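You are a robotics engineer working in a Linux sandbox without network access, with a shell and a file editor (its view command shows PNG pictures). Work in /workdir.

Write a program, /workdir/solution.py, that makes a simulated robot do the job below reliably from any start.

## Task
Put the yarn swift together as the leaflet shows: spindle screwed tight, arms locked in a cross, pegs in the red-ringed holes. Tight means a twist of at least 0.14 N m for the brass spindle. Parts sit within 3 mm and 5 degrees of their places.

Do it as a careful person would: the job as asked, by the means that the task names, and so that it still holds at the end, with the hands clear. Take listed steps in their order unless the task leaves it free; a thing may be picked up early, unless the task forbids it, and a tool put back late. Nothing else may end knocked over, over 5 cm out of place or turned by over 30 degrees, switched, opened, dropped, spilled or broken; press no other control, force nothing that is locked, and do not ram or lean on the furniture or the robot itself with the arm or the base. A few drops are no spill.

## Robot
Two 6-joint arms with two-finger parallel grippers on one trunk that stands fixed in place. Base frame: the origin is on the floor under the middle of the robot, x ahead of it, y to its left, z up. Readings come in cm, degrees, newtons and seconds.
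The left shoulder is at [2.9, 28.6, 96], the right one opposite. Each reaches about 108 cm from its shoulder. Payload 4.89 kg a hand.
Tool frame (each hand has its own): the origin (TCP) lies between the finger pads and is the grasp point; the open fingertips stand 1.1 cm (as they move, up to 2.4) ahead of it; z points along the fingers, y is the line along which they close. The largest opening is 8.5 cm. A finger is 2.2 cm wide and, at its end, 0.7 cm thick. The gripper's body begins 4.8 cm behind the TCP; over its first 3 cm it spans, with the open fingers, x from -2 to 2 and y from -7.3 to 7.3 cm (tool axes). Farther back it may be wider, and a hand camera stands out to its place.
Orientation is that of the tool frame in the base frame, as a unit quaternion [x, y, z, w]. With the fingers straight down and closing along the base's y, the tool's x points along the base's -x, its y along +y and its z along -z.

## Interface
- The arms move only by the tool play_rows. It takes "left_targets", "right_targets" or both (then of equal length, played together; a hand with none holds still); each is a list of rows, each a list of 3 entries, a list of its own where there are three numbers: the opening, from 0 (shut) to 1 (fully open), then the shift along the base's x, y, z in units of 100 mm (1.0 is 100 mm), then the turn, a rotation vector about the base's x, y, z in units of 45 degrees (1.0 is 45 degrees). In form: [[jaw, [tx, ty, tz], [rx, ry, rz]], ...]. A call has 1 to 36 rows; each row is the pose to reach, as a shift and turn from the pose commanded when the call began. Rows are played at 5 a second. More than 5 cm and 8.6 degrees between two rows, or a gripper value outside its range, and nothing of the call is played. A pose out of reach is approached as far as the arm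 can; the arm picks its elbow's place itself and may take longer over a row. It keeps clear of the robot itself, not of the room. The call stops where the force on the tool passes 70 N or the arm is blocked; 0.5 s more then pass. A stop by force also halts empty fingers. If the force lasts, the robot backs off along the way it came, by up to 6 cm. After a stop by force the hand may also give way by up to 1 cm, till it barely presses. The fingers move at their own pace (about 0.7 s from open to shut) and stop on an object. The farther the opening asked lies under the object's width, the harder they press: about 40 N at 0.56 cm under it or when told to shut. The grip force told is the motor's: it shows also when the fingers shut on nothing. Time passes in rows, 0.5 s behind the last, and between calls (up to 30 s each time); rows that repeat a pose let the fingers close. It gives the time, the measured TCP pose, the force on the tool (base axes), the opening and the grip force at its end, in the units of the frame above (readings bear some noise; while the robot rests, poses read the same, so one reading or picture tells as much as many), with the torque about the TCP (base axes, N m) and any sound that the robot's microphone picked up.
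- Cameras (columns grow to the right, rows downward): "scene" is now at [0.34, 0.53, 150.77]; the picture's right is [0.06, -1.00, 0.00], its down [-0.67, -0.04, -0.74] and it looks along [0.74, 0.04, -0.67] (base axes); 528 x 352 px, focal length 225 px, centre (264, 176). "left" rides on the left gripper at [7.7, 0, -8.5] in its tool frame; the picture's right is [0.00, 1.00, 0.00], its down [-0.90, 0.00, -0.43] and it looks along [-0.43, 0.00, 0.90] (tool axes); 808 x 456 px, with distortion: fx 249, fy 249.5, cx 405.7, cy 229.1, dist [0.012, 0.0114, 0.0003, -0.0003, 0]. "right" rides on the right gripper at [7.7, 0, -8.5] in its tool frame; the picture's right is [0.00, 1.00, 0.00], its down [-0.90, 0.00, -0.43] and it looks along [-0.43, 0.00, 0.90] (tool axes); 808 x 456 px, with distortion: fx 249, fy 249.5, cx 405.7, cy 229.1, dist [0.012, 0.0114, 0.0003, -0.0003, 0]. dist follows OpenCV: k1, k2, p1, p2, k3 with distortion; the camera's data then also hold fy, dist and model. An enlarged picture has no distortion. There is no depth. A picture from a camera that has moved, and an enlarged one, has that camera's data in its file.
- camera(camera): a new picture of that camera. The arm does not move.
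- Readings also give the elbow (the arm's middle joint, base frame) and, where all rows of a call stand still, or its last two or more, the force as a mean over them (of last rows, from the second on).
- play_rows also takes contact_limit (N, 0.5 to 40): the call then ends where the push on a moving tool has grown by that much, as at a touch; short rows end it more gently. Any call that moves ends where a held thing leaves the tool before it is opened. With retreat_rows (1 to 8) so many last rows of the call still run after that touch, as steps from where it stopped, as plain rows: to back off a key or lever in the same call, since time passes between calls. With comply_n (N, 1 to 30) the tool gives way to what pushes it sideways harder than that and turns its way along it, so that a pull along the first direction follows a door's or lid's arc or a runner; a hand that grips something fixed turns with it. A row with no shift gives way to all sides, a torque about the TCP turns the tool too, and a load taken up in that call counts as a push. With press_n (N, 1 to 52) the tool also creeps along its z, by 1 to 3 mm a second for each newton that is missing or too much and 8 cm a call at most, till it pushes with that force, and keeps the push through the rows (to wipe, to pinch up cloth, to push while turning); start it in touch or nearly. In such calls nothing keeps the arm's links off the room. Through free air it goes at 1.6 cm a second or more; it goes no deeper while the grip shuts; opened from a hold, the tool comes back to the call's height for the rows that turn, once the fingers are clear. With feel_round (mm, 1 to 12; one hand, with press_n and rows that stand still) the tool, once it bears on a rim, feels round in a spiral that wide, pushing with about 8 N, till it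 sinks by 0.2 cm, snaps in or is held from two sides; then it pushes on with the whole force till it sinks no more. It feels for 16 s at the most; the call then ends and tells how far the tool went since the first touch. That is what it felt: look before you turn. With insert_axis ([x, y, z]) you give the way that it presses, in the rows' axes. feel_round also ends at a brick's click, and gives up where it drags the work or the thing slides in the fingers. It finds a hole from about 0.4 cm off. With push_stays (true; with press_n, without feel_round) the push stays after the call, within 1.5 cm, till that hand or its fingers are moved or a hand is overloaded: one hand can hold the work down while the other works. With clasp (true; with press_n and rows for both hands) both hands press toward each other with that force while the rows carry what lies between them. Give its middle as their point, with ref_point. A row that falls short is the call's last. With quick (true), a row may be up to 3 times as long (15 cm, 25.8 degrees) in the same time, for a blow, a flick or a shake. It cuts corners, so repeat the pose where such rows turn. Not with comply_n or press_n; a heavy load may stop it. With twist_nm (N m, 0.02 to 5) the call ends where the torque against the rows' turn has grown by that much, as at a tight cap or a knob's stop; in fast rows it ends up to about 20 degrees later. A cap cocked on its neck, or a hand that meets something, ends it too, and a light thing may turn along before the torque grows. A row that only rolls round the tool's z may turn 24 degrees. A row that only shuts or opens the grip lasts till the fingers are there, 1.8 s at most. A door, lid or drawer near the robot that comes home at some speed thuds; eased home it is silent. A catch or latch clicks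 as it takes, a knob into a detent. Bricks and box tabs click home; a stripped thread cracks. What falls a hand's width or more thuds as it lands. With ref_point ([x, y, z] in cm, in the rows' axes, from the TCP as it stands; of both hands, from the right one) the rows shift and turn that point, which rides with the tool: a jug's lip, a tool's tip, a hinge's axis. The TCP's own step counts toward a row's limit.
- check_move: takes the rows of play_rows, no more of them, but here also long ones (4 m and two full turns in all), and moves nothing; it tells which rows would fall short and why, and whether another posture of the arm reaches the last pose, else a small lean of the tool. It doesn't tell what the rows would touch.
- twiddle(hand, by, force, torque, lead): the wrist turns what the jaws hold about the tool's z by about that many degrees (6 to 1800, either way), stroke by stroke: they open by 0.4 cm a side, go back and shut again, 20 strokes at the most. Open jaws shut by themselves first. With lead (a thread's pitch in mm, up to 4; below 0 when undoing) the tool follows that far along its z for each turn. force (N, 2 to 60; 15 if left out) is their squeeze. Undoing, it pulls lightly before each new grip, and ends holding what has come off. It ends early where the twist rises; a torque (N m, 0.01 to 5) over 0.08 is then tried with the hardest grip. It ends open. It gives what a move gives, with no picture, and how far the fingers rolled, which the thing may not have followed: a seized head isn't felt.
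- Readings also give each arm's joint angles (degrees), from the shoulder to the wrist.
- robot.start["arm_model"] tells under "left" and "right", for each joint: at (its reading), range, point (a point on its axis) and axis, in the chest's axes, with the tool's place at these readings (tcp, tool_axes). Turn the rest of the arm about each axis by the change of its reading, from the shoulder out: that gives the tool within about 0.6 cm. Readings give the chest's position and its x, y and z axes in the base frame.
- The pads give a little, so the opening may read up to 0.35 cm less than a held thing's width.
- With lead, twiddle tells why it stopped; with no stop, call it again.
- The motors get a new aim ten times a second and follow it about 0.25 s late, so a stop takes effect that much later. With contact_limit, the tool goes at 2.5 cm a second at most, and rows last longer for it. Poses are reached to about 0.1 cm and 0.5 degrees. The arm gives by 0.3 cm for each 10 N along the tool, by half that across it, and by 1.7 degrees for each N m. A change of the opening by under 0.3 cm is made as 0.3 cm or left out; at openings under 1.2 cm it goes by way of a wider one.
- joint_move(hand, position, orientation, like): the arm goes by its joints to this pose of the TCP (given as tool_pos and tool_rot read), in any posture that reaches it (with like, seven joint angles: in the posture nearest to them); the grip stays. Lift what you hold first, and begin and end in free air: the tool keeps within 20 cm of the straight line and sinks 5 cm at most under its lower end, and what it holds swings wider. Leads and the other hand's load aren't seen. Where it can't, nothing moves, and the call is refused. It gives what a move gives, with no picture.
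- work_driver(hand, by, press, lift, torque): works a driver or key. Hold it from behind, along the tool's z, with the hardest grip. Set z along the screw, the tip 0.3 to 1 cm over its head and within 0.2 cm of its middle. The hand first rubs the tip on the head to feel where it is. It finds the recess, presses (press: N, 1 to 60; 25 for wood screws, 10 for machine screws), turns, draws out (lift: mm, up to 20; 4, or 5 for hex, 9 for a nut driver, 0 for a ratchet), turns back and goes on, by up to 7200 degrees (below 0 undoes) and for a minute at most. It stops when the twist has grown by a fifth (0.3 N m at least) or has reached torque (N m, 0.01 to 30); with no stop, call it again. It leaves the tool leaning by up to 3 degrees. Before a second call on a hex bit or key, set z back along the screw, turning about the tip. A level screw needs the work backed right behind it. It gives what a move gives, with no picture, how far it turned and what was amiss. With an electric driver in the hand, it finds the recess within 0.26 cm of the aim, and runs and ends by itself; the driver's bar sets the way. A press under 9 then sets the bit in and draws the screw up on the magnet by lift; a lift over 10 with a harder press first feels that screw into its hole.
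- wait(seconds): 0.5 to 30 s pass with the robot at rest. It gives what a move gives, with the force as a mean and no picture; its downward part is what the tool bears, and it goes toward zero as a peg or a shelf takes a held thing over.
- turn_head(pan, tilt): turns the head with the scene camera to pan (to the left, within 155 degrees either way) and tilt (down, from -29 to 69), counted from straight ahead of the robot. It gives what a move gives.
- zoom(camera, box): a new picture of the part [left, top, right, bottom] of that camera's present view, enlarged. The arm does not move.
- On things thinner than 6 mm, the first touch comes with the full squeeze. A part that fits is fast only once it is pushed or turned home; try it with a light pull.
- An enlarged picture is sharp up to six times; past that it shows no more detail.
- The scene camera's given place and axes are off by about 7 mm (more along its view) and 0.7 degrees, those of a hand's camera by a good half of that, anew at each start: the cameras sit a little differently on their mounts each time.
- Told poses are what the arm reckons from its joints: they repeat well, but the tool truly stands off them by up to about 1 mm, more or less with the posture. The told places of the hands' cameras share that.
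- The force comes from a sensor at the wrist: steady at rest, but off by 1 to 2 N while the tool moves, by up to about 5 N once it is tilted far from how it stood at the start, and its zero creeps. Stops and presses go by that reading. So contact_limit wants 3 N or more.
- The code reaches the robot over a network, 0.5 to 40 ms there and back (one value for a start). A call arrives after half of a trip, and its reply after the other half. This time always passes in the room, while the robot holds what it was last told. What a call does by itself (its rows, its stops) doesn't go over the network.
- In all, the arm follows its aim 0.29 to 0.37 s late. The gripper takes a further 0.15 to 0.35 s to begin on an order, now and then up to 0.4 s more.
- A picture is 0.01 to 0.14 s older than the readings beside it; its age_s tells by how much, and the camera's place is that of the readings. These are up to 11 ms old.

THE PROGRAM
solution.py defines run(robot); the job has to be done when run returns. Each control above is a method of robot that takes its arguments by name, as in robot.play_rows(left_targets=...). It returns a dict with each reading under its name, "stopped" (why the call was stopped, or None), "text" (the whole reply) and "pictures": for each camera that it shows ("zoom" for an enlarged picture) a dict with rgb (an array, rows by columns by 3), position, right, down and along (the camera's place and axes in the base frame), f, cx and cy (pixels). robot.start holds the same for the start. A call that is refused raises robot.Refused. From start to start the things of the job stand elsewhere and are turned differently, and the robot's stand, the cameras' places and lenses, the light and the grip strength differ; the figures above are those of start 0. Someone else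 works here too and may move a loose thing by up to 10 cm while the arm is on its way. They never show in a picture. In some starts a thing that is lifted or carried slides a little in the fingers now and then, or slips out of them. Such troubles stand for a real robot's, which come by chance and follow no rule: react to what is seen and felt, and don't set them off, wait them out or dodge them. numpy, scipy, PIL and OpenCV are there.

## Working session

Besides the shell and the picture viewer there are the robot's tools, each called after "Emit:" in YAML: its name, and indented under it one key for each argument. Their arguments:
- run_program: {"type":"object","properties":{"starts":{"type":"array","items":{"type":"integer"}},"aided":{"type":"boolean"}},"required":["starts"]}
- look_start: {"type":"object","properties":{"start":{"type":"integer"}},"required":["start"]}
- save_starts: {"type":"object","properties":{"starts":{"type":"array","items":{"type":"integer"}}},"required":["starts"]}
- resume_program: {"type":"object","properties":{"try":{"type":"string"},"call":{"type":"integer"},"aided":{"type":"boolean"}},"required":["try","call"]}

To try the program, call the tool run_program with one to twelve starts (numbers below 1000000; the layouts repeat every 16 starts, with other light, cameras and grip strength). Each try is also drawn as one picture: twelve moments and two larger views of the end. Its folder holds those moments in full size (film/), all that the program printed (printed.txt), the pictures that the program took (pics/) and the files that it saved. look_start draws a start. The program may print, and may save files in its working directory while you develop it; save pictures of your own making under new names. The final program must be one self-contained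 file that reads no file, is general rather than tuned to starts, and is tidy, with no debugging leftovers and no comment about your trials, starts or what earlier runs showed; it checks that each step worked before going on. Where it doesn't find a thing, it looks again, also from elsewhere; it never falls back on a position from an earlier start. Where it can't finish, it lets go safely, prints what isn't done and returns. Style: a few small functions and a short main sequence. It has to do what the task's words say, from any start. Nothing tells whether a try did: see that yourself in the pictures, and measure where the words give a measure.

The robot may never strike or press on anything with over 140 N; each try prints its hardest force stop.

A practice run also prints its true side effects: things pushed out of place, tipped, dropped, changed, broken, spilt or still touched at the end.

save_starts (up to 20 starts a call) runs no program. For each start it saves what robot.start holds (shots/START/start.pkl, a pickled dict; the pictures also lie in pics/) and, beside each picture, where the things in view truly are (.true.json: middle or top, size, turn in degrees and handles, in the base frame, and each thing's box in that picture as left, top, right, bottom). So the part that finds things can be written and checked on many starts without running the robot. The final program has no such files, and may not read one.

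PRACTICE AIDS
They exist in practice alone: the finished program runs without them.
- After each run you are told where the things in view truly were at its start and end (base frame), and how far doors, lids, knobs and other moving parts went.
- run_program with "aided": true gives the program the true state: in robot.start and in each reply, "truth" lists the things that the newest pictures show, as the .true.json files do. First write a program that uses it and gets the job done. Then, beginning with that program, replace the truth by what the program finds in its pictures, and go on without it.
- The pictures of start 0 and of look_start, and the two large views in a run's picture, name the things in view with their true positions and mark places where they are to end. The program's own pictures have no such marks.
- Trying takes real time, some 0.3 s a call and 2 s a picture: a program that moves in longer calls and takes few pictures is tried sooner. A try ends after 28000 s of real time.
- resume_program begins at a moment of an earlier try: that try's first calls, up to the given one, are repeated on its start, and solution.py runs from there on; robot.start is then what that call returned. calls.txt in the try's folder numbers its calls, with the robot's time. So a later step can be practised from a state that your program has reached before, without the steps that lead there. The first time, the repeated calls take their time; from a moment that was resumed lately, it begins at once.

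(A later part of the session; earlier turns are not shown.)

```bash
cd /workdir && cat src/e_grips.py src/f_steps.py; cat dev/log.py
```

```text
# ---------------------------------------------------------------- taking and placing

def holds(points, pitches, depth):
    """Tool poses in a part's frame, closing along its y, with a point that far ahead of the TCP.

    With no pitch the fingers point down and the camera is towards x; a pitch above zero lowers the camera.
    """
    return [pose(point, pitch * Y) @ pose(turn=180 * X) @ pose(-depth * Z) for point in points for pitch in pitches]


ARM_GRIPS = holds(np.outer((4.5, 6.5, 8.5, 10.5), -X), (0, -12, 12, -24), 1.6), 180, (0, 5, -5, 10, -10)
GRIPS = {  # holds, the step in which they can go round the part's z, skews about its x that the squeeze takes out
    SPINDLE: (holds([(0, 0, 0)], (90, 78, 102), 1.0), 10, (0, 12, -12)),
    RING: (holds([(0, 0, 0)], (0, -12, -24), 1.8), 15, (0,)),
    PALE: ARM_GRIPS,
    DARK: ARM_GRIPS,
    PEG: (holds([PEG_HEAD * Z], (0, 10, 18, 26, 32, 38), 0.3), 15, (0,)),
    LYING_PEG: (holds([5 * Z], (35, 45, 55), 1.5), 10, (0,)),
}
SPARE_OPENING = 1.2
TRIAL_OFFSETS = [0 * X] * 2 + [0.08 * heading(angle) for angle in (0, 180, 90, 270, 45, 225, 135, 315)]


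def strain(bench, hand, T, opening, things):
    """How awkward a tool pose is, for its lean, roll, reach and tight room."""
    lean = angle_between(T[:3, 2], -Z)
    if lean > 58:
        return np.inf
    spare, roll, forearm = hand.posture(T)
    spare = min(spare, hand.posture(raised(T, 5))[0])
    if spare < 0.5 or abs(roll) > 160 or forearm < bench.floor + 13:
        return np.inf
    return (lean / 25) ** 2 + (roll / 150) ** 2 + 0.5 / spare + 1 / (clearance(T, opening, things) + 0.1)


def plan(bench, part, T, goals, hands):
    """The easiest way to take a part at T and bring it to one of the goals, which are (cost, pose).

    Returns the hand, its pose for the grip, the part's pose in it and the goal.
    """
    grips, step, skews = GRIPS[part]
    opening, things = part.width + SPARE_OPENING, bench.obstacles(without=T)
    tips, bottom = corners(hand_boxes(opening)[:1]), at(T, part.body)[:, 2].min()
    best, least = None, np.inf
    for hand, hold in product(hands, grips):
        placing, goal = min(((cost + strain(bench, hand, goal @ hold, opening, things), goal) for cost, goal in goals),
                            key=lambda option: option[0], default=(0, None))
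        placing += (hold[0, 3] / 8) ** 2
        for spin, skew in product(range(0, 360, step), skews) if placing < least else ():
            aligned = T @ pose(turn=spin * Z) @ pose(turn=skew * X)
            lift = max(bottom + 0.12 - at(aligned @ hold, tips)[:, 2].min(), 0)
            tool = backed_off(aligned @ hold, lift)
            cost = placing + 3 * lift + abs(skew) / 8 + strain(bench, hand, tool, opening, things)
            if cost < least:
                best, least = (hand, tool, inv(tool) @ aligned, goal), cost
    if best is None:
        raise Failed(f"no hand can bring the {part.name} to its place")
    return best


def pick(bench, part, goals, hands=None):
    """Takes a loose part in a grip that suits one of the goals. Returns the hand and that goal."""
    places = [T for kind, T in bench.loose if kind is part]
    if not places:
        raise Failed(f"the {part.name} is not to be seen")
    T = bench.inspect(part, places[0], [1.2, 1.2, 0.8, part.tilt, part.tilt, 6])
    bench.loose = [(kind, place) for kind, place in bench.loose if place is not places[0]]
    if T is None:
        raise Failed(f"the {part.name} is no longer where it was")
    bench.loose.append((part, T))
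    hand, tool, held, goal = plan(bench, part, T, goals, hands or bench.hands)
    hand.open_to(part.width + SPARE_OPENING)
    bench.move(hand, backed_off(tool, 5))
    now, score = locate(part.shape, [hand.look(at(T, part.body))], T, [0.8, 0.8, 0.05, 0, 0, 3 * (part.rest[2] < 360)])
    if score < SEEN:
        raise Failed(f"the {part.name} is no longer where it was")
    tool = now @ inv(T) @ tool
    hand.go(backed_off(tool, 3), 0.05)
    if hand.touch(tool, 5) > 0.4:
        bench.solid.append(at(hand.pose, corners(hand_boxes(hand.width)[:1])))
        raise Failed(f"something is in the way of the fingers at the {part.name}")
    hand.grip(LYING_PEG if part is PEG else part, held, part.width)
    hand.taken_at = hand.pose
    bench.loose.pop()
    hand.go(raised(hand.pose, 2.5))
    hand.hold()
    return hand, goal


def set_down(bench, hand, goal, rise, aim):
    """Lowers the held part to its goal from that far above, trying beside it where it sticks. Returns the goal.

    aim(bench, hand, goal) measures the goal and the hold anew, with the part held aside.
    """
    things = bench.obstacles()
    for offset in TRIAL_OFFSETS:
        above = raised(goal, rise) @ inv(hand.held)
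        sides = [above @ pose(side * Y) for side in (4.5, -4.5)]
        bench.move(hand, hand.drawn_in(min(sides, key=lambda T: strain(bench, hand, T, hand.width, things))))
        goal = aim(bench, hand, goal)
        tool = goal @ pose(offset) @ inv(hand.held)
        hand.go(raised(tool, rise), 0.02)
        if hand.touch(raised(tool, -0.1)) < 0.3:
            return goal
        hand.go(raised(tool, rise))
    raise Failed(f"the {hand.part.name} does not go down into its place")


def let_go(hand):
    hand.open_to(hand.width + SPARE_OPENING)
    hand.go(hand.drawn_in(backed_off(hand.pose, 5), 0.3))


# ---------------------------------------------------------------- the steps of the leaflet

PITCH_MM, TIGHT = 1.0, 0.22
ROUNDS = 4


def spot_on(hand, shape, point, spread, name):
    """Where one of the hand's pictures shows a round, level shape that is expected near a point."""
    T, score = locate(shape, [hand.look(point + box_body((2, 2, 0)))], pose(point), [*spread, 0, 0, 0])
    if score < SEEN:
        raise Failed(f"the {name} is not where it was")
    return at(T)


def aim_at_boss(bench, hand, goal):
    hand.held = hand.hold()
    hole = spot_on(hand, BOSS, at(bench.seat(FOOT, 0, hand)), (0.7, 0.7, 0.05), "foot")
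    return pose((hole - at(goal)) * [1, 1, 0]) @ goal


def aim_at_pin(bench, hand, goal):
    hand.held = hand.hold()
    if hand.part is DARK:
        T, score = locate(PALE.shape, [hand.look(at(bench.fitted[PALE], PALE.body))], bench.fitted[PALE], [0.7, 0.7, 0.1, 0, 0, 15])
        if score < SEEN:
            raise Failed("the pale arm is not where it was")
        bench.fitted[PALE] = T
        goal = turned(goal, wrapped(bench.yaw(PALE) + 90 - bearing(goal[:3, 0]), 180) * Z, at(goal))
    pin = spot_on(hand, PIN_END, at(bench.seat(SPINDLE, 0, hand), PIN_TOP * Z), (0.7, 0.7, 0.03), "pin")
    bench.boss[:2] = pin[:2]
    return pose((pin - at(goal)) * [1, 1, 0]) @ goal


def aim_at_ring(bench, hand, goal):
    """The hand's own camera looks along the peg, so the other one tells its slant and depth."""
    ring = spot_on(hand, RED_RING, at(goal), (2, 2, 0.2), "red ring")
    side = bench.other(hand).look_across(np.vstack([ring, at(hand.pose @ hand.held, PEG.body)]))
    T, score = locate(RED_RING, [side], pose(ring), [1.5, 1.5, 0, 0, 0, 0])
    side.pose = pose(ring - at(T)) @ side.pose
    hand.held = hand.hold([side] if score > SEEN else [])
    return pose(ring - at(goal)) @ goal


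def sits(bench, part, seat, hand=None, sag=0.25):
    """Whether a close look shows a part level and in its seat; the arms of the cross are noted anew."""
    T = bench.inspect(part, seat, [0.8, 0.8, 1.0, 6, 6, 10], hand)
    if T is None or gap(at(T), at(seat)) > 0.3 or abs(T[2, 3] - seat[2, 3]) > sag or angle_between(T[:3, 2], Z) > 4:
        return False
    if part is not PEG:
        bench.fitted[part] = T
    return True


def prepare(bench):
    if bench.boss is None:
        bench.find_foot()
    for hand in bench.hands:
        if hand.boss_level is None:
            bench.calibrate(hand)
    bench.survey()


def hand_over(bench, giver, taker):
    """Passes the spindle on, so that the taker holds it by the end of its pin."""
    meeting = frame(bench.boss + [-5, -12 * taker.sign, 8], np.array([0, taker.sign, 1]), np.array([0, -taker.sign, 1]))
    grip = frame(at(meeting, 3.9 * Z), -meeting[:3, 2], -X)
    bench.move(giver, meeting @ inv(giver.held))
    giver.held = giver.hold()
    giver.go(meeting @ inv(giver.held), 0.05)
    taker.open_to(3)
    bench.move(taker, grip @ pose(-7 * Z), alone=False)
    try:
        if taker.touch(grip, 6) > 0.3:
            raise Failed("the hands met at the hand-over")
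        taker.grip(SPINDLE, inv(taker.pose) @ meeting, 0.9)
        giver.open_to(SPINDLE.width + 2)
    finally:
        empty = giver if taker.part else taker
        empty.go(empty.pose @ pose(-8 * Z))


def catch_thread(hand):
    """Gives the spindle its first turn without letting go. Tells whether it then withstands a light pull."""
    hand.stay(press_n=8, feel_round=3)
    lever = at(hand.pose) - at(hand.pose @ hand.held)
    turns = np.outer(np.linspace(-8, -288, 36), Z)
    hand.play(pose(turn=turns)[:, :3, :3] @ lever - lever, turns, press_n=6, twist_nm=0.15)
    return hand.glide(raised(hand.pose, 1), 0.15, contact_limit=4) and hand.width > 0.5


def screwing_hand(bench):
    """The hand with the most reach to spare over the boss, unless the other one is needed to fetch the spindle."""
    able = [hand for hand in bench.hands if hand.posture(hand.upright(bench.boss + 9 * Z))[0] > 0.4]
    spindle = next((at(T) for part, T in bench.loose if part is SPINDLE), bench.boss)
    return max(able or [bench.nearest(bench.boss)], key=lambda hand: gap(hand.base, spindle))


def start_spindle(bench):
    taker = screwing_hand(bench)
    giver, _ = pick(bench, SPINDLE, [], [bench.other(taker)])
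    hand_over(bench, giver, taker)
    tip_on_boss = np.array([*bench.boss[:2], taker.boss_level - STUB_TIP])
    for _ in range(3):
        goal = frame(tip_on_boss, Z, (taker.upright(tip_on_boss, 145) @ taker.held)[:3, 0])
        set_down(bench, taker, goal, 2.0, aim_at_boss)
        if catch_thread(taker):
            bench.fitted[SPINDLE] = bench.seat(SPINDLE)
            return let_go(taker)
    raise Failed("the thread does not catch")


def tighten_spindle(bench):
    hand = bench.nearest(bench.boss)
    T = bench.inspect(SPINDLE, raised(bench.seat(SPINDLE), 0.4), [0.5, 0.5, 0.8, 2, 2, 0], hand)
    if T is None:
        del bench.fitted[SPINDLE]
        raise Failed("the spindle does not stand in the foot")
    grip = hand.upright(at(T) + 1.9 * Z)
    hand.open_to(SPINDLE.width + SPARE_OPENING)
    bench.move(hand, raised(grip, 5.5))
    if hand.touch(grip) > 0.3:
        raise Failed("something is in the way of the fingers at the knob")
    stop = None
    while not stop and hand.pose[2, 3] - FINGERTIP > hand.boss_level + 0.25:
        room = hand.pose[2, 3] - FINGERTIP - hand.boss_level - 0.15
        turn = min(3600 * room / PITCH_MM, 1800)
        stop = hand.read(bench.robot.twiddle(hand=hand.side, by=turn, force=20, torque=TIGHT, lead=PITCH_MM))["stopped"]
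    let_go(hand)
    if "torque asked" not in (stop or "") or not sits(bench, SPINDLE, bench.seat(SPINDLE, 0, hand), hand, 0.15):
        raise Failed("the spindle is not tight on the boss")
    bench.tight = True


def places(bench, part, yaw):
    """The poses that the part may have once fitted, with the pale arm at this yaw; for a peg, in the first hole."""
    if part is DARK:
        return [bench.seat(DARK, yaw + turn) for turn in (90, -90)]
    seat = bench.seat(part, yaw) @ pose(RED_HOLE * X * (part is not RING))
    return [seat @ pose(turn=spin * Z) for spin in range(0, 360, 15)]


def cross_goals(bench):
    """Poses for the pale arm, priced by how near they come to loose parts and how hard they make the later steps."""
    others = np.concatenate([np.zeros((1, 3))] + [at(T, kind.body) for kind, T in bench.loose if kind in (DARK, PEG)])

    def effort(part, yaw):
        hand = bench.nearest(np.mean([at(T) for kind, T in bench.loose if kind is part] or [bench.boss], 0))
        return min(10, *(strain(bench, hand, T @ hold, FULL_OPENING, others[:1]) + (hold[0, 3] / 8) ** 2
                         for T in places(bench, part, yaw) for hold in GRIPS[part][0]))

    goals = []
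    for yaw in range(0, 180, 10):
        room = cdist(at(bench.seat(PALE, yaw), PALE.body)[:, :2], others[:, :2]).min()
        cost = 3 * max(2.5 - room, 0) + effort(DARK, yaw) + max(effort(PEG, yaw + turn) for turn in range(0, 360, 90))
        goals += [(cost, bench.seat(PALE, yaw + end)) for end in (0, 180)]
    return goals


def slip_on(bench, part):
    """Puts the ring or an arm over the pin."""
    goals = cross_goals(bench) if part is PALE else [(0, T) for T in places(bench, part, bench.yaw(PALE) if part is DARK else 0)]
    hand, goal = pick(bench, part, goals)
    rise = SPINDLE.seat + PIN_TOP + 1 - part.seat - part.body[:, 2].min()
    bench.fitted[part] = set_down(bench, hand, bench.seat(part, bearing(goal[:3, 0]), hand), rise, aim_at_pin)
    let_go(hand)
    if not sits(bench, part, bench.fitted.pop(part), hand):
        raise Failed(f"the {part.name} does not sit in its place")


def set_peg(bench):
    """Puts a peg into the empty red hole that is farthest off."""
    part = PEG if any(kind is PEG for kind, _ in bench.loose) else LYING_PEG
    number = max(set(range(4)) - bench.pegged, key=lambda n: gap(at(bench.hole(n)), bench.hands[0].base))
    hand, goal = pick(bench, part, [(0, T) for T in places(bench, PEG, bench.yaw(PALE) + 90 * number)])
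    seat = set_down(bench, hand, raised(goal, hand.boss_level - bench.boss[2]), 2.6, aim_at_ring)
    bench.pegged.add(number)
    let_go(hand)
    if not sits(bench, PEG, seat, hand):
        bench.pegged.remove(number)
        raise Failed("the peg does not stand in its hole")


def tidy_up(bench):
    """Takes both hands away, the empty one first, and puts back what the other still holds."""
    for hand in sorted(bench.hands, key=lambda hand: hand.part is not None):
        if hand.part and hand.width > 0.5 and hand.taken_at is not None:
            bench.move(hand, backed_off(hand.taken_at, 3), alone=False)
            hand.touch(raised(hand.taken_at, -0.5))
        hand.open_to(hand.width + SPARE_OPENING)
        bench.park(hand)


def steps_left(bench):
    """What is still to do, in the leaflet's order, as (words, function, further arguments)."""
    steps = [(SPINDLE in bench.fitted, "set the spindle into the foot", start_spindle, []),
             (bench.tight, "screw the spindle tight", tighten_spindle, [])]
    steps += [(part in bench.fitted, f"put on the {part.name}", slip_on, [part]) for part in (RING, PALE, DARK)]
    steps += [(len(bench.pegged) > n, f"set peg {n + 1} of 4", set_peg, []) for n in range(4)]
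    return [step for done, *step in steps if not done]


def run(robot):
    bench = Bench(robot)
    for _ in range(ROUNDS):
        try:
            if not steps_left(bench):
                break
            prepare(bench)
            for _, step, arguments in steps_left(bench):
                step(bench, *arguments)
        except (Failed, robot.Refused) as trouble:
            print(f"Looking again, since {trouble}")
        with suppress(Failed, robot.Refused):
            tidy_up(bench)
    for words, _, _ in steps_left(bench):
        print("Not done:", words)


# ---- development logging
import time as _time, sys as _sys, pickle as _pickle
np.set_printoptions(precision=2, suppress=True, linewidth=200)
_n = [0]; _last = {}
import builtins as _b
def print(*a):
    if _sys._getframe(1).f_code.co_name in ('run', 'main'): _b.print(*a)
    with open('log.txt', 'a') as f: _b.print(*a, file=f)
def _rgb(view):
    c = view.colour; l, a, b = c[..., 0], c[..., 1] / 1.5, c[..., 2] / 1.2
    g = l - (a - b) / 3
    return np.uint8(np.clip(np.exp(np.dstack([g - b, g, g + a])) - 25, 0, 255))
def _name(shape):
    for k, v in globals().items():
        if v is shape or (isinstance(v, Part) and v.shape is shape): return k
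_locate = locate
def locate(shape, views, guess, spread, axes=None):
    T, s = _locate(shape, views, guess, spread, axes)
    who = _sys._getframe(1).f_code.co_name
    if who in ('search',) or (who == 'calibrate' and s > 0.45): return T, s
    _n[0] += 1
    A = np.eye(4) if axes is None else axes
    print(f"  #{_n[0]} t{_last.get('t')} {who} {_name(shape)} score {s:.2f} at {at(T)} moved {A[:3,:3].T@(at(T)-at(guess))} turned {A[:3,:3].T@turn_between(guess,T)} pics {[v.no for v in views]}")
    ims = []
    for view in views[:2]:
        img = _rgb(view)
        pts, px, nr, sh = (a[0] for a in view.trace(shape, T[None]))
        sh = sh & ~shape.hidden(pts, at(inv(T), at(view.pose)))
        for p, n in zip(px[sh], nr[sh]):
            t = np.array([n[1], -n[0]]) * 2
            cv2.line(img, tuple(np.int32((p - t) * 16)), tuple(np.int32((p + t) * 16)), (255, 0, 255), 1, cv2.LINE_AA, 4)
        cv2.putText(img, f"{_n[0]} {who} {_name(shape)} {s:.2f}", (5, 28), 0, 1.0, (0, 255, 255), 2)
        ims.append(img)
    cv2.imwrite(f"fit{_n[0]:03d}.jpg", ims[-1], [1, 85])
    with open('fits.pkl', 'ab') as f:
        _pickle.dump((_n[0], who, _name(shape), [(v.no, v.err) for v in views], guess, spread, axes, T, s), f)
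    return T, s
_vinit = View.__init__; _pics = [0]
def _init(self, picture, err):
    _vinit(self, picture, err); _pics[0] += 1; self.no, self.err = _pics[0], err
View.__init__ = _init
_read = Hand.read
def _rd(self, reply):
    _last['t'] = reply.get('t'); r = _read(self, reply)
    if reply.get('stopped'):
        print(f"  t{reply.get('t')} {self.side} STOP at {at(self.pose)} w {self.width} F {reply[self.side+'_force']} T {reply[self.side+'_ft_torque']}: {reply['stopped'][:150]}")
    for line in reply.get('text', '').split('\n'):
        if any(k in line for k in ('sound', 'heard', 'rolled', 'first touch', 'short')): print('     ', line[:200])
    return r
Hand.read = _rd
def _wrap(owner, name, show):
    f = owner[name] if isinstance(owner, dict) else getattr(owner, name)
    def g(*a, **k):
        t = _time.process_time(); r = f(*a, **k)
        print(f"  t{_last.get('t')} {name} ({_time.process_time()-t:.1f}s): {show(a, r)}"); return r
    g.__name__ = name
    if isinstance(owner, dict): owner[name] = g
    else: setattr(owner, name, g)
_wrap(Bench, 'survey', lambda a, r: f"boss {a[0].boss} " + ' '.join(f"{p.name}{at(T)}" for p, T in a[0].loose))
_wrap(Bench, 'calibrate', lambda a, r: f"{a[1].side} boss {a[0].boss} err {at(a[1].mount_error)} {turn_between(np.eye(4),a[1].mount_error)}")
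_wrap(Hand, 'touch', lambda a, r: f"{a[0].side} short {r:.2f} at {at(a[0].pose)} miss {at(a[0].pose)-at(a[1])}")
_wrap(Hand, 'grip', lambda a, r: f"{a[0].side} {a[1].name} width {a[0].width}")
_wrap(globals(), 'plan', lambda a, r: f"{a[1].name} {r[0].side} tool {at(r[1])} z {r[1][:3,2]} posture {np.array(r[0].posture(r[1]))} held {at(r[2])} clear {clearance(r[1],a[1].width+1.2,a[0].obstacles(a[2])):.1f}" + ('' if r[3] is None else f" goal {at(r[3])} yaw {bearing(r[3][:3,0]):.0f} posture {np.array(r[0].posture(r[3]@inv(r[2])))}"))
def _announce(name):
    f = globals()[name]
    def g(bench, *a):
        print(f"== t{_last.get('t')} cpu {_time.process_time():.0f} {name} {[getattr(x,'name',x) for x in a]}")
        return f(bench, *a)
    globals()[name] = g
for _k in ('prepare', 'start_spindle', 'tighten_spindle', 'slip_on', 'set_peg', 'tidy_up'): _announce(_k)
```

Emit:
run_program:
  starts: [2,3,4,7,9,1,12,15]

```text
start 2: the program ran to its end; ended at 987 s after 420 calls; force stops 0; side effects: none; picture: runs/019_start2/film.png
truly, at the start (base frame, cm): bearing ring middle [77.5, -23.5, 76.3], turned -90.0 degrees; pale swift arm middle [92.7, 30.5, 76.0], turned -88.0 degrees; dark swift arm middle [92.7, -14.5, 76.0], turned -92.0 degrees; yarn peg middle [76.5, 43.0, 80.3], turned -90.0 degrees; yarn peg middle [76.5, 38.2, 80.3], turned -90.0 degrees; yarn peg middle [76.5, 33.4, 80.3], turned -90.0 degrees; yarn peg middle [76.5, 28.6, 80.3], turned -90.0 degrees; brass spindle middle [78.6, -18.2, 76.7], turned -114.0 degrees; swift foot middle [81.5, 8.0, 76.6], turned -90.0 degrees; yarn swift project board middle [81.5, 8.0, 75.4], turned -90.0 degrees
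truly, at the end (base frame, cm): bearing ring middle [81.5, 8.0, 80.1], turned -89.0 degrees; pale swift arm middle [81.5, 8.0, 81.4], turned -160.0 degrees; dark swift arm middle [81.5, 8.0, 81.4], turned -70.0 degrees; yarn peg middle [69.7, 3.7, 85.8], turned -127.0 degrees; yarn peg middle [77.1, 19.7, 85.8], turned -163.0 degrees; yarn peg middle [85.8, -3.7, 85.8], turned -177.0 degrees; yarn peg middle [93.2, 12.3, 85.8], turned -175.0 degrees; brass spindle middle [81.5, 8.0, 80.4], turned 11.0 degrees
Looking again, since the spindle does not sit well in the fingers
Looking again, since the right hand does not get there

start 3: the program ran to its end; ended at 879 s after 406 calls; force stops 0; side effects: none; picture: runs/019_start3/film.png
truly, at the start (base frame, cm): bearing ring middle [77.5, -33.5, 76.3], turned -90.0 degrees; pale swift arm middle [97.4, 28.6, 76.0], turned -173.0 degrees; dark swift arm middle [91.1, -29.5, 76.0], turned 78.0 degrees; yarn peg middle [76.5, 33.0, 80.3], turned -90.0 degrees; yarn peg middle [76.5, 28.2, 80.3], turned -90.0 degrees; yarn peg middle [76.5, 23.4, 80.3], turned -90.0 degrees; yarn peg middle [76.5, 18.6, 80.3], turned -90.0 degrees; brass spindle middle [80.6, -16.7, 76.5], turned -37.0 degrees
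truly, at the end (base frame, cm): pale swift arm middle [81.4, -2.0, 81.4], turned -171.0 degrees; dark swift arm middle [81.5, -2.0, 81.4], turned 99.0 degrees; yarn peg middle [83.4, -14.4, 85.8], turned -54.0 degrees; yarn peg middle [79.6, 10.3, 85.8], turned -47.0 degrees; yarn peg middle [69.1, -3.9, 85.8], turned -115.0 degrees; yarn peg middle [93.8, -0.1, 85.8], turned -143.0 degrees; brass spindle middle [81.5, -2.0, 80.4], turned 38.0 degrees

start 4: the program ran to its end; ended at 1078 s after 473 calls; force stops 0; side effects: none; picture: runs/019_start4/film.png
truly, at the start (base frame, cm): bearing ring middle [77.5, -23.5, 76.3], turned -90.0 degrees; pale swift arm middle [90.5, 40.4, 76.0], turned 112.0 degrees; dark swift arm middle [92.7, -14.5, 76.0], turned -92.0 degrees; yarn peg middle [76.5, 43.0, 80.3], turned -90.0 degrees; yarn peg middle [76.5, 38.2, 80.3], turned -90.0 degrees; yarn peg middle [76.5, 33.4, 80.3], turned -90.0 degrees; yarn peg middle [76.5, 28.6, 80.3], turned -90.0 degrees; brass spindle middle [81.8, -15.4, 76.5], turned -124.0 degrees; swift foot middle [81.5, 8.0, 76.6], turned -90.0 degrees; yarn swift project board middle [81.5, 8.0, 75.4], turned -90.0 degrees
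truly, at the end (base frame, cm): bearing ring middle [81.5, 8.0, 80.1], turned -92.0 degrees; pale swift arm middle [81.4, 8.0, 81.4], turned -169.0 degrees; dark swift arm middle [81.4, 8.1, 81.4], turned -80.0 degrees; yarn peg middle [69.1, 5.6, 85.8], turned -128.0 degrees; yarn peg middle [79.2, 20.4, 85.8], turned -158.0 degrees; yarn peg middle [83.6, -4.3, 85.8], turned 176.0 degrees; yarn peg middle [93.7, 10.5, 85.8], turned 173.0 degrees; brass spindle middle [81.5, 8.0, 80.4], turned 50.0 degrees
Looking again, since the pin is not where it was
Looking again, since the lying peg does not sit well in the fingers

start 7: the program ran to its end; ended at 1018 s after 446 calls; force stops 0; side effects: none; picture: runs/019_start7/film.png
truly, at the start (base frame, cm): bearing ring middle [77.5, -23.5, 76.3], turned -90.0 degrees; pale swift arm middle [85.2, 40.2, 76.0], turned 82.0 degrees; dark swift arm middle [93.7, -19.3, 76.0], turned 95.0 degrees; yarn peg middle [76.5, 43.0, 80.3], turned -90.0 degrees; yarn peg middle [76.5, 38.2, 80.3], turned -90.0 degrees; yarn peg middle [76.5, 33.4, 80.3], turned -90.0 degrees; yarn peg middle [76.5, 28.6, 80.3], turned -90.0 degrees; brass spindle middle [75.4, -6.3, 76.5], turned 78.0 degrees
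truly, at the end (base frame, cm): bearing ring middle [81.5, 8.0, 80.1], turned -44.0 degrees; pale swift arm middle [81.5, 8.0, 81.4], turned 20.0 degrees; dark swift arm middle [93.6, -19.3, 76.0], turned 95.0 degrees; yarn peg middle [76.5, 43.0, 80.3], turned -90.0 degrees; yarn peg middle [76.5, 38.2, 80.3], turned -90.0 degrees; yarn peg middle [76.5, 33.4, 80.3], turned -90.0 degrees; yarn peg middle [76.5, 28.6, 80.3], turned -90.0 degrees; brass spindle middle [81.5, 8.0, 80.4], turned 51.0 degrees
Looking again, since the pin is not where it was
Looking again, since the pin is not where it was
Looking again, since the pin is not where it was
Looking again, since the pin is not where it was
Not done: put on the dark arm
Not done: set peg 1 of 4
Not done: set peg 2 of 4
Not done: set peg 3 of 4
Not done: set peg 4 of 4

start 9: the program ran to its end; ended at 723 s after 214 calls; force stops 0; side effects: none; picture: runs/019_start9/film.png
truly, at the start (base frame, cm): bearing ring middle [82.5, -33.5, 76.3], turned -90.0 degrees; pale swift arm middle [94.7, 29.8, 76.0], turned -112.0 degrees; dark swift arm middle [97.7, -24.5, 76.0], turned -92.0 degrees; yarn peg middle [81.5, 33.0, 80.3], turned -90.0 degrees; yarn peg middle [81.5, 28.2, 80.3], turned -90.0 degrees; yarn peg middle [81.5, 23.4, 80.3], turned -90.0 degrees; yarn peg middle [81.5, 18.6, 80.3], turned -90.0 degrees; brass spindle middle [77.6, -24.7, 76.5], turned -47.0 degrees; swift foot middle [86.5, -2.0, 76.6], turned -90.0 degrees; yarn swift project board middle [86.5, -2.0, 75.4], turned -90.0 degrees
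truly, at the end (base frame, cm): bearing ring middle [82.5, -33.5, 76.3], turned -90.0 degrees; pale swift arm middle [94.7, 29.8, 76.0], turned -112.0 degrees; dark swift arm middle [97.7, -24.5, 76.0], turned -92.0 degrees; yarn peg middle [81.5, 33.0, 80.3], turned -90.0 degrees; yarn peg middle [81.5, 28.2, 80.3], turned -90.0 degrees; yarn peg middle [81.5, 23.4, 80.3], turned -90.0 degrees; yarn peg middle [81.5, 18.6, 80.3], turned -90.0 degrees; brass spindle middle [86.2, -1.9, 80.4], turned -13.0 degrees
Looking again, since the left hand does not get there
Looking again, since the spindle is no longer where it was
Looking again, since the spindle is not tight on the boss
Looking again, since the spindle is not tight on the boss
Not done: screw the spindle tight
Not done: put on the bearing ring
Not done: put on the pale arm
Not done: put on the dark arm
Not done: set peg 1 of 4
Not done: set peg 2 of 4
Not done: set peg 3 of 4
Not done: set peg 4 of 4

start 1: the program ran to its end; ended at 845 s after 303 calls; force stops 0; side effects: none; picture: runs/019_start1/film.png
truly, at the start (base frame, cm): bearing ring middle [77.5, -38.5, 76.3], turned -90.0 degrees; pale swift arm middle [92.7, 15.5, 76.0], turned -88.0 degrees; dark swift arm middle [89.9, -34.4, 76.0], turned 90.0 degrees; yarn peg middle [76.5, 28.0, 80.3], turned -90.0 degrees; yarn peg middle [76.5, 23.2, 80.3], turned -90.0 degrees; yarn peg middle [76.5, 18.4, 80.3], turned -90.0 degrees; yarn peg middle [76.5, 13.6, 80.3], turned -90.0 degrees; brass spindle middle [73.6, -19.1, 76.5], turned 28.0 degrees; swift foot middle [81.5, -7.0, 76.6], turned -90.0 degrees
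truly, at the end (base frame, cm): bearing ring middle [81.5, -6.9, 80.1], turned -92.0 degrees; pale swift arm middle [92.8, 15.5, 76.0], turned -89.0 degrees; dark swift arm middle [89.9, -34.4, 76.0], turned 90.0 degrees; yarn peg middle [76.5, 28.0, 80.3], turned -90.0 degrees; yarn peg middle [76.5, 23.2, 80.3], turned -90.0 degrees; yarn peg middle [76.5, 18.4, 80.3], turned -90.0 degrees; yarn peg middle [76.5, 13.6, 80.3], turned -90.0 degrees; brass spindle middle [81.5, -6.9, 80.4], turned 38.0 degrees
Looking again, since the pin is not where it was
Looking again, since the pin is not where it was
Looking again, since the pin is not where it was
Looking again, since the pin is not where it was
Not done: put on the pale arm
Not done: put on the dark arm
Not done: set peg 1 of 4
Not done: set peg 2 of 4
Not done: set peg 3 of 4
Not done: set peg 4 of 4

start 12: the program ran to its end; ended at 1021 s after 418 calls; force stops 0; side effects: none; picture: runs/019_start12/film.png
truly, at the start (base frame, cm): bearing ring middle [77.5, -18.5, 76.3], turned -90.0 degrees; pale swift arm middle [94.6, 44.3, 76.0], turned -90.0 degrees; dark swift arm middle [92.7, -9.5, 76.0], turned -92.0 degrees; yarn peg middle [76.5, 48.0, 80.3], turned -90.0 degrees; yarn peg middle [76.5, 43.2, 80.3], turned -90.0 degrees; yarn peg middle [76.5, 38.4, 80.3], turned -90.0 degrees; yarn peg middle [76.5, 33.6, 80.3], turned -90.0 degrees; brass spindle middle [80.5, 2.2, 76.5], turned -127.0 degrees; swift foot middle [81.5, 13.0, 76.6], turned -90.0 degrees; yarn swift project board middle [81.5, 13.0, 75.4], turned -90.0 degrees
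truly, at the end (base frame, cm): bearing ring middle [81.5, 13.1, 80.1], turned 180.0 degrees; pale swift arm middle [81.5, 13.0, 81.4], turned -170.0 degrees; dark swift arm middle [81.5, 13.0, 81.4], turned -79.0 degrees; yarn peg middle [79.3, 25.2, 85.8], turned -159.0 degrees; yarn peg middle [69.2, 10.8, 85.8], turned -125.0 degrees; yarn peg middle [83.8, 0.7, 85.7], turned -172.0 degrees; yarn peg middle [93.8, 15.2, 85.8], turned -35.0 degrees; brass spindle middle [81.5, 13.0, 80.4], turned -92.0 degrees
Looking again, since the spindle does not sit well in the fingers
Looking again, since the right hand does not get there

start 15: the program ran to its end; ended at 997 s after 450 calls; force stops 0; side effects: none; picture: runs/019_start15/film.png
truly, at the start (base frame, cm): bearing ring middle [77.5, -28.5, 76.3], turned -90.0 degrees; pale swift arm middle [90.3, 34.1, 76.0], turned -64.0 degrees; dark swift arm middle [87.4, -26.6, 76.0], turned -87.0 degrees; yarn peg middle [76.5, 38.0, 80.3], turned -90.0 degrees; yarn peg middle [76.5, 33.2, 80.3], turned -90.0 degrees; yarn peg middle [76.5, 28.4, 80.3], turned -90.0 degrees; yarn peg middle [76.5, 23.6, 80.3], turned -90.0 degrees; brass spindle middle [73.9, -21.8, 76.5], turned 11.0 degrees; swift foot middle [81.5, 3.0, 76.6], turned -90.0 degrees; yarn swift project board middle [81.5, 3.0, 75.4], turned -90.0 degrees
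truly, at the end (base frame, cm): bearing ring middle [81.5, 3.0, 80.1], turned -89.0 degrees; pale swift arm middle [81.6, 3.0, 81.4], turned 20.0 degrees; dark swift arm middle [81.6, 3.0, 81.4], turned -70.0 degrees; yarn peg middle [93.4, 7.2, 85.8], turned -52.0 degrees; yarn peg middle [69.8, -1.2, 85.8], turned -178.0 degrees; yarn peg middle [77.4, 14.8, 85.8], turned -103.0 degrees; yarn peg middle [85.8, -8.8, 85.8], turned -134.0 degrees; brass spindle middle [81.5, 3.0, 80.4], turned 35.0 degrees
Looking again, since the pin is not where it was
```

```bash
cd /workdir && cat dev/ev.py; python3 dev/ev.py 019 | cut -c1-220 | head -150
```

```text
import sys,re,glob
for d in sorted(glob.glob('/workdir/runs/%s_*'%sys.argv[1])):
    print('##',d.split('/')[-1])
    for l in open(d+'/log.txt'):
        if not l.startswith((' ','==')) or 'out of reach' in l or ('STOP' in l and not any(k in l for k in ('as much as was asked','it sank','torque asked'))): print('   ',l.strip()[:200])
## 019_start1
    Looking again, since the pin is not where it was
    Looking again, since the pin is not where it was
    Looking again, since the pin is not where it was
    Looking again, since the pin is not where it was
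    Not done: put on the pale arm
    Not done: put on the dark arm
    Not done: set peg 1 of 4
    Not done: set peg 2 of 4
    Not done: set peg 3 of 4
    Not done: set peg 4 of 4
## 019_start12
    Looking again, since the spindle does not sit well in the fingers
    Looking again, since the right hand does not get there
## 019_start15
    Looking again, since the pin is not where it was
## 019_start2
    Looking again, since the spindle does not sit well in the fingers
    Looking again, since the right hand does not get there
## 019_start3
## 019_start4
    Looking again, since the pin is not where it was
    Looking again, since the lying peg does not sit well in the fingers
## 019_start7
    Looking again, since the pin is not where it was
    Looking again, since the pin is not where it was
    Looking again, since the pin is not where it was
    Looking again, since the pin is not where it was
    Not done: put on the dark arm
    Not done: set peg 1 of 4
    Not done: set peg 2 of 4
    Not done: set peg 3 of 4
    Not done: set peg 4 of 4
## 019_start9
    Looking again, since the left hand does not get there
    Looking again, since the spindle is no longer where it was
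    left hand out of reach, approached as far as the arm can: row 34 (row 34: the arm would meet the other arm; short by 0.3 cm and 0.0 degrees)
    left hand out of reach, approached as far as the arm can: row 2 (row 2: the arm would meet the other arm; short by 0.4 cm and 1.0 degrees)
    left hand out of reach, approached as far as the arm can: row 2 (row 2: the arm would meet the other arm; short by 0.5 cm and 1.0 degrees)
    left hand out of reach, approached as far as the arm can: row 2 (row 2: the arm would meet the other arm; short by 0.5 cm and 1.0 degrees)
    Looking again, since the spindle is not tight on the boss
    Looking again, since the spindle is not tight on the boss
    Not done: screw the spindle tight
    Not done: put on the bearing ring
    Not done: put on the pale arm
    Not done: put on the dark arm
    Not done: set peg 1 of 4
    Not done: set peg 2 of 4
    Not done: set peg 3 of 4
    Not done: set peg 4 of 4
```

```bash
cd /workdir && for s in 1 7 4 15 2 3 12; do echo "#### $s"; grep -E "PIN_END|^==|Looking" runs/019_start$s/log.txt | cut -c1-170 | grep -E "PIN_END|slip_on|Looking"; done
```

```text
#### 1
== t412.4 cpu 38 slip_on ['bearing ring']
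  #18 t440.2 spot_on PIN_END score 0.50 at [81.52 -6.92 83.51] moved [-0.07  0.03  0.  ] turned [0. 0. 0.] pics [42]
== t460.6 cpu 40 slip_on ['pale arm']
  #26 t504.5 spot_on PIN_END score 0.20 at [81.07 -7.14 83.51] moved [-0.45 -0.22 -0.  ] turned [0. 0. 0.] pics [50]
Looking again, since the pin is not where it was
== t551.3 cpu 64 slip_on ['pale arm']
  #33 t610.3 spot_on PIN_END score 0.16 at [81.02 -6.43 83.51] moved [-0.56  0.42 -0.  ] turned [0. 0. 0.] pics [62]
Looking again, since the pin is not where it was
== t656.5 cpu 85 slip_on ['pale arm']
  #40 t713.4 spot_on PIN_END score 0.17 at [80.88 -6.34 83.51] moved [-0.69  0.53 -0.  ] turned [0. 0. 0.] pics [74]
Looking again, since the pin is not where it was
== t760.3 cpu 109 slip_on ['pale arm']
  #47 t819.8 spot_on PIN_END score 0.19 at [80.89 -6.34 83.51] moved [-0.68  0.51 -0.  ] turned [0. 0. 0.] pics [86]
Looking again, since the pin is not where it was
#### 7
== t400.4 cpu 34 slip_on ['bearing ring']
  #18 t433.9 spot_on PIN_END score 0.54 at [81.51  8.02 83.47] moved [ 0.06 -0.05  0.  ] turned [0. 0. 0.] pics [42]
  #21 t445.2 spot_on PIN_END score 0.53 at [81.5   8.   83.47] moved [-0.01 -0.02  0.  ] turned [0. 0. 0.] pics [44]
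  #24 t456.4 spot_on PIN_END score 0.53 at [81.5   8.   83.47] moved [0. 0. 0.] turned [0. 0. 0.] pics [46]
== t476.9 cpu 37 slip_on ['pale arm']
  #32 t523.7 spot_on PIN_END score 0.22 at [81.71  8.67 83.53] moved [ 0.21  0.66 -0.  ] turned [0. 0. 0.] pics [54]
Looking again, since the pin is not where it was
== t571.3 cpu 58 slip_on ['pale arm']
  #39 t631.7 spot_on PIN_END score 0.38 at [81.48  7.98 83.53] moved [ 0.01 -0.09 -0.  ] turned [0. 0. 0.] pics [66]
== t651.2 cpu 64 slip_on ['dark arm']
  #48 t689.3 spot_on PIN_END score 0.31 at [82.05  8.66 83.47] moved [0.57 0.68 0.  ] turned [0. 0. 0.] pics [75]
  #52 t701.8 spot_on PIN_END score 0.31 at [82.15  8.77 83.47] moved [0.1  0.12 0.  ] turned [0. 0. 0.] pics [78]
  #56 t714.6 spot_on PIN_END score 0.29 at [82.08  8.8  83.47] moved [-0.07  0.03 -0.  ] turned [0. 0. 0.] pics [81]
Looking again, since the pin is not where it was
== t760.9 cpu 86 slip_on ['dark arm']
  #65 t809.4 spot_on PIN_END score 0.34 at [82.01  8.69 83.47] moved [0.55 0.66 0.  ] turned [0. 0. 0.] pics [94]
  #69 t822.3 spot_on PIN_END score 0.30 at [82.17  8.79 83.47] moved [ 0.16  0.1  -0.  ] turned [0. 0. 0.] pics [97]
Looking again, since the pin is not where it was
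== t868.5 cpu 110 slip_on ['dark arm']
  #78 t918.5 spot_on PIN_END score 0.33 at [82.06  8.72 83.47] moved [0.56 0.62 0.  ] turned [0. 0. 0.] pics [110]
  #82 t931.1 spot_on PIN_END score 0.31 at [82.11  8.77 83.47] moved [0.05 0.05 0.  ] turned [0. 0. 0.] pics [113]
  #86 t943.9 spot_on PIN_END score 0.31 at [82.12  8.79 83.47] moved [0.01 0.02 0.  ] turned [0. 0. 0.] pics [116]
  #90 t956.5 spot_on PIN_END score 0.31 at [82.13  8.8  83.47] moved [ 0.01  0.02 -0.  ] turned [0. 0. 0.] pics [119]
  #94 t969.1 spot_on PIN_END score 0.31 at [82.1   8.78 83.47] moved [-0.03 -0.02 -0.  ] turned [0. 0. 0.] pics [122]
  #98 t981.5 spot_on PIN_END score 0.31 at [82.09  8.8  83.47] moved [-0.01  0.02 -0.  ] turned [0. 0. 0.] pics [125]
  #102 t993.9 spot_on PIN_END score 0.29 at [82.16  8.81 83.47] moved [0.07 0.   0.  ] turned [0. 0. 0.] pics [128]
Looking again, since the pin is not where it was
#### 4
== t412.9 cpu 35 slip_on ['bearing ring']
  #18 t445.6 spot_on PIN_END score 0.53 at [81.54  7.99 83.48] moved [-0.01  0.   -0.  ] turned [0. 0. 0.] pics [42]
  #21 t456.8 spot_on PIN_END score 0.55 at [81.57  7.99 83.48] moved [0.03 0.   0.  ] turned [0. 0. 0.] pics [44]
== t477.4 cpu 37 slip_on ['pale arm']
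  #29 t521.7 spot_on PIN_END score 0.30 at [81.43  8.   83.47] moved [-0.14  0.01 -0.  ] turned [0. 0. 0.] pics [52]
Looking again, since the pin is not where it was
== t571.8 cpu 65 slip_on ['pale arm']
  #36 t635.8 spot_on PIN_END score 0.31 at [81.45  8.02 83.47] moved [-0.05  0.   -0.  ] turned [0. 0. 0.] pics [64]
== t655.1 cpu 70 slip_on ['dark arm']
  #45 t692.6 spot_on PIN_END score 0.43 at [81.53  7.94 83.48] moved [ 0.08 -0.07  0.  ] turned [0. 0. 0.] pics [73]
  #49 t705.4 spot_on PIN_END score 0.39 at [81.54  7.92 83.48] moved [ 0.01 -0.02  0.  ] turned [0. 0. 0.] pics [76]
  #53 t718.3 spot_on PIN_END score 0.37 at [81.53  7.9  83.48] moved [-0.01 -0.02 -0.  ] turned [0. 0. 0.] pics [79]
  #57 t731.4 spot_on PIN_END score 0.40 at [81.54  7.94 83.48] moved [0.01 0.04 0.  ] turned [0. 0. 0.] pics [82]
Looking again, since the lying peg does not sit well in the fingers
#### 15
== t398.8 cpu 34 slip_on ['bearing ring']
  #18 t431.6 spot_on PIN_END score 0.53 at [81.5   3.04 83.32] moved [-0.07  0.01  0.  ] turned [0. 0. 0.] pics [42]
  #21 t442.5 spot_on PIN_END score 0.51 at [81.5   3.03 83.32] moved [ 0.   -0.01  0.  ] turned [0. 0. 0.] pics [44]
== t462.7 cpu 36 slip_on ['pale arm']
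  #29 t505.6 spot_on PIN_END score 0.32 at [81.53  2.98 83.46] moved [ 0.03 -0.05 -0.  ] turned [0. 0. 0.] pics [52]
  #32 t517.0 spot_on PIN_END score 0.30 at [81.53  3.02 83.46] moved [ 0.01  0.03 -0.  ] turned [0. 0. 0.] pics [54]
Looking again, since the pin is not where it was
== t566.0 cpu 60 slip_on ['pale arm']
  #39 t625.0 spot_on PIN_END score 0.33 at [81.51  3.01 83.46] moved [-0.06 -0.07 -0.  ] turned [0. 0. 0.] pics [66]
== t644.3 cpu 66 slip_on ['dark arm']
  #48 t680.2 spot_on PIN_END score 0.46 at [81.5   3.07 83.32] moved [-0.01  0.06  0.  ] turned [0. 0. 0.] pics [75]
  #52 t692.8 spot_on PIN_END score 0.47 at [81.49  3.06 83.32] moved [-0.02 -0.    0.  ] turned [0. 0. 0.] pics [78]
  #56 t706.3 spot_on PIN_END score 0.43 at [81.49  3.06 83.32] moved [ 0. -0. -0.] turned [0. 0. 0.] pics [81]
  #60 t719.1 spot_on PIN_END score 0.44 at [81.52  3.06 83.32] moved [ 0.04 -0.    0.  ] turned [0. 0. 0.] pics [84]
  #64 t732.1 spot_on PIN_END score 0.42 at [81.5   3.06 83.32] moved [-0.02  0.01 -0.  ] turned [0. 0. 0.] pics [87]
  #68 t744.9 spot_on PIN_END score 0.42 at [81.5   3.06 83.32] moved [-0.   -0.01 -0.  ] turned [0. 0. 0.] pics [90]
#### 2
Looking again, since the spindle does not sit well in the fingers
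== t496.1 cpu 64 slip_on ['bearing ring']
  #22 t527.7 spot_on PIN_END score 0.52 at [81.52  7.99 83.54] moved [-0.07  0.01  0.  ] turned [0. 0. 0.] pics [52]
== t547.8 cpu 66 slip_on ['pale arm']
  #30 t590.6 spot_on PIN_END score 0.35 at [81.51  7.96 83.52] moved [-0.01 -0.03 -0.  ] turned [0. 0. 0.] pics [60]
== t609.7 cpu 72 slip_on ['dark arm']
  #39 t646.6 spot_on PIN_END score 0.44 at [81.59  7.99 83.54] moved [0.07 0.03 0.  ] turned [0. 0. 0.] pics [69]
Looking again, since the right hand does not get there
#### 3
== t408.3 cpu 37 slip_on ['bearing ring']
  #18 t433.7 spot_on PIN_END score 0.54 at [81.51 -1.96 83.46] moved [-0.01  0.03  0.  ] turned [0. 0. 0.] pics [42]
  #21 t444.4 spot_on PIN_END score 0.55 at [81.51 -1.96 83.46] moved [-0.01  0.    0.  ] turned [0. 0. 0.] pics [44]
== t463.8 cpu 39 slip_on ['pale arm']
  #29 t507.9 spot_on PIN_END score 0.44 at [81.49 -1.99 83.52] moved [-0.02 -0.03  0.  ] turned [0. 0. 0.] pics [52]
== t526.6 cpu 45 slip_on ['dark arm']
  #38 t562.9 spot_on PIN_END score 0.45 at [81.48 -1.99 83.46] moved [-0.01 -0.01  0.  ] turned [0. 0. 0.] pics [61]
#### 12
Looking again, since the spindle does not sit well in the fingers
== t531.2 cpu 64 slip_on ['bearing ring']
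  #22 t575.4 spot_on PIN_END score 0.56 at [81.53 13.05 83.53] moved [-0.01 -0.01 -0.  ] turned [0. 0. 0.] pics [52]
== t595.3 cpu 66 slip_on ['pale arm']
  #30 t634.4 spot_on PIN_END score 0.36 at [81.53 13.04 83.53] moved [ 0. -0. -0.] turned [0. 0. 0.] pics [60]
== t653.4 cpu 71 slip_on ['dark arm']
  #39 t692.3 spot_on PIN_END score 0.45 at [81.51 13.   83.45] moved [-0.02 -0.05  0.  ] turned [0. 0. 0.] pics [69]
Looking again, since the right hand does not get there
```

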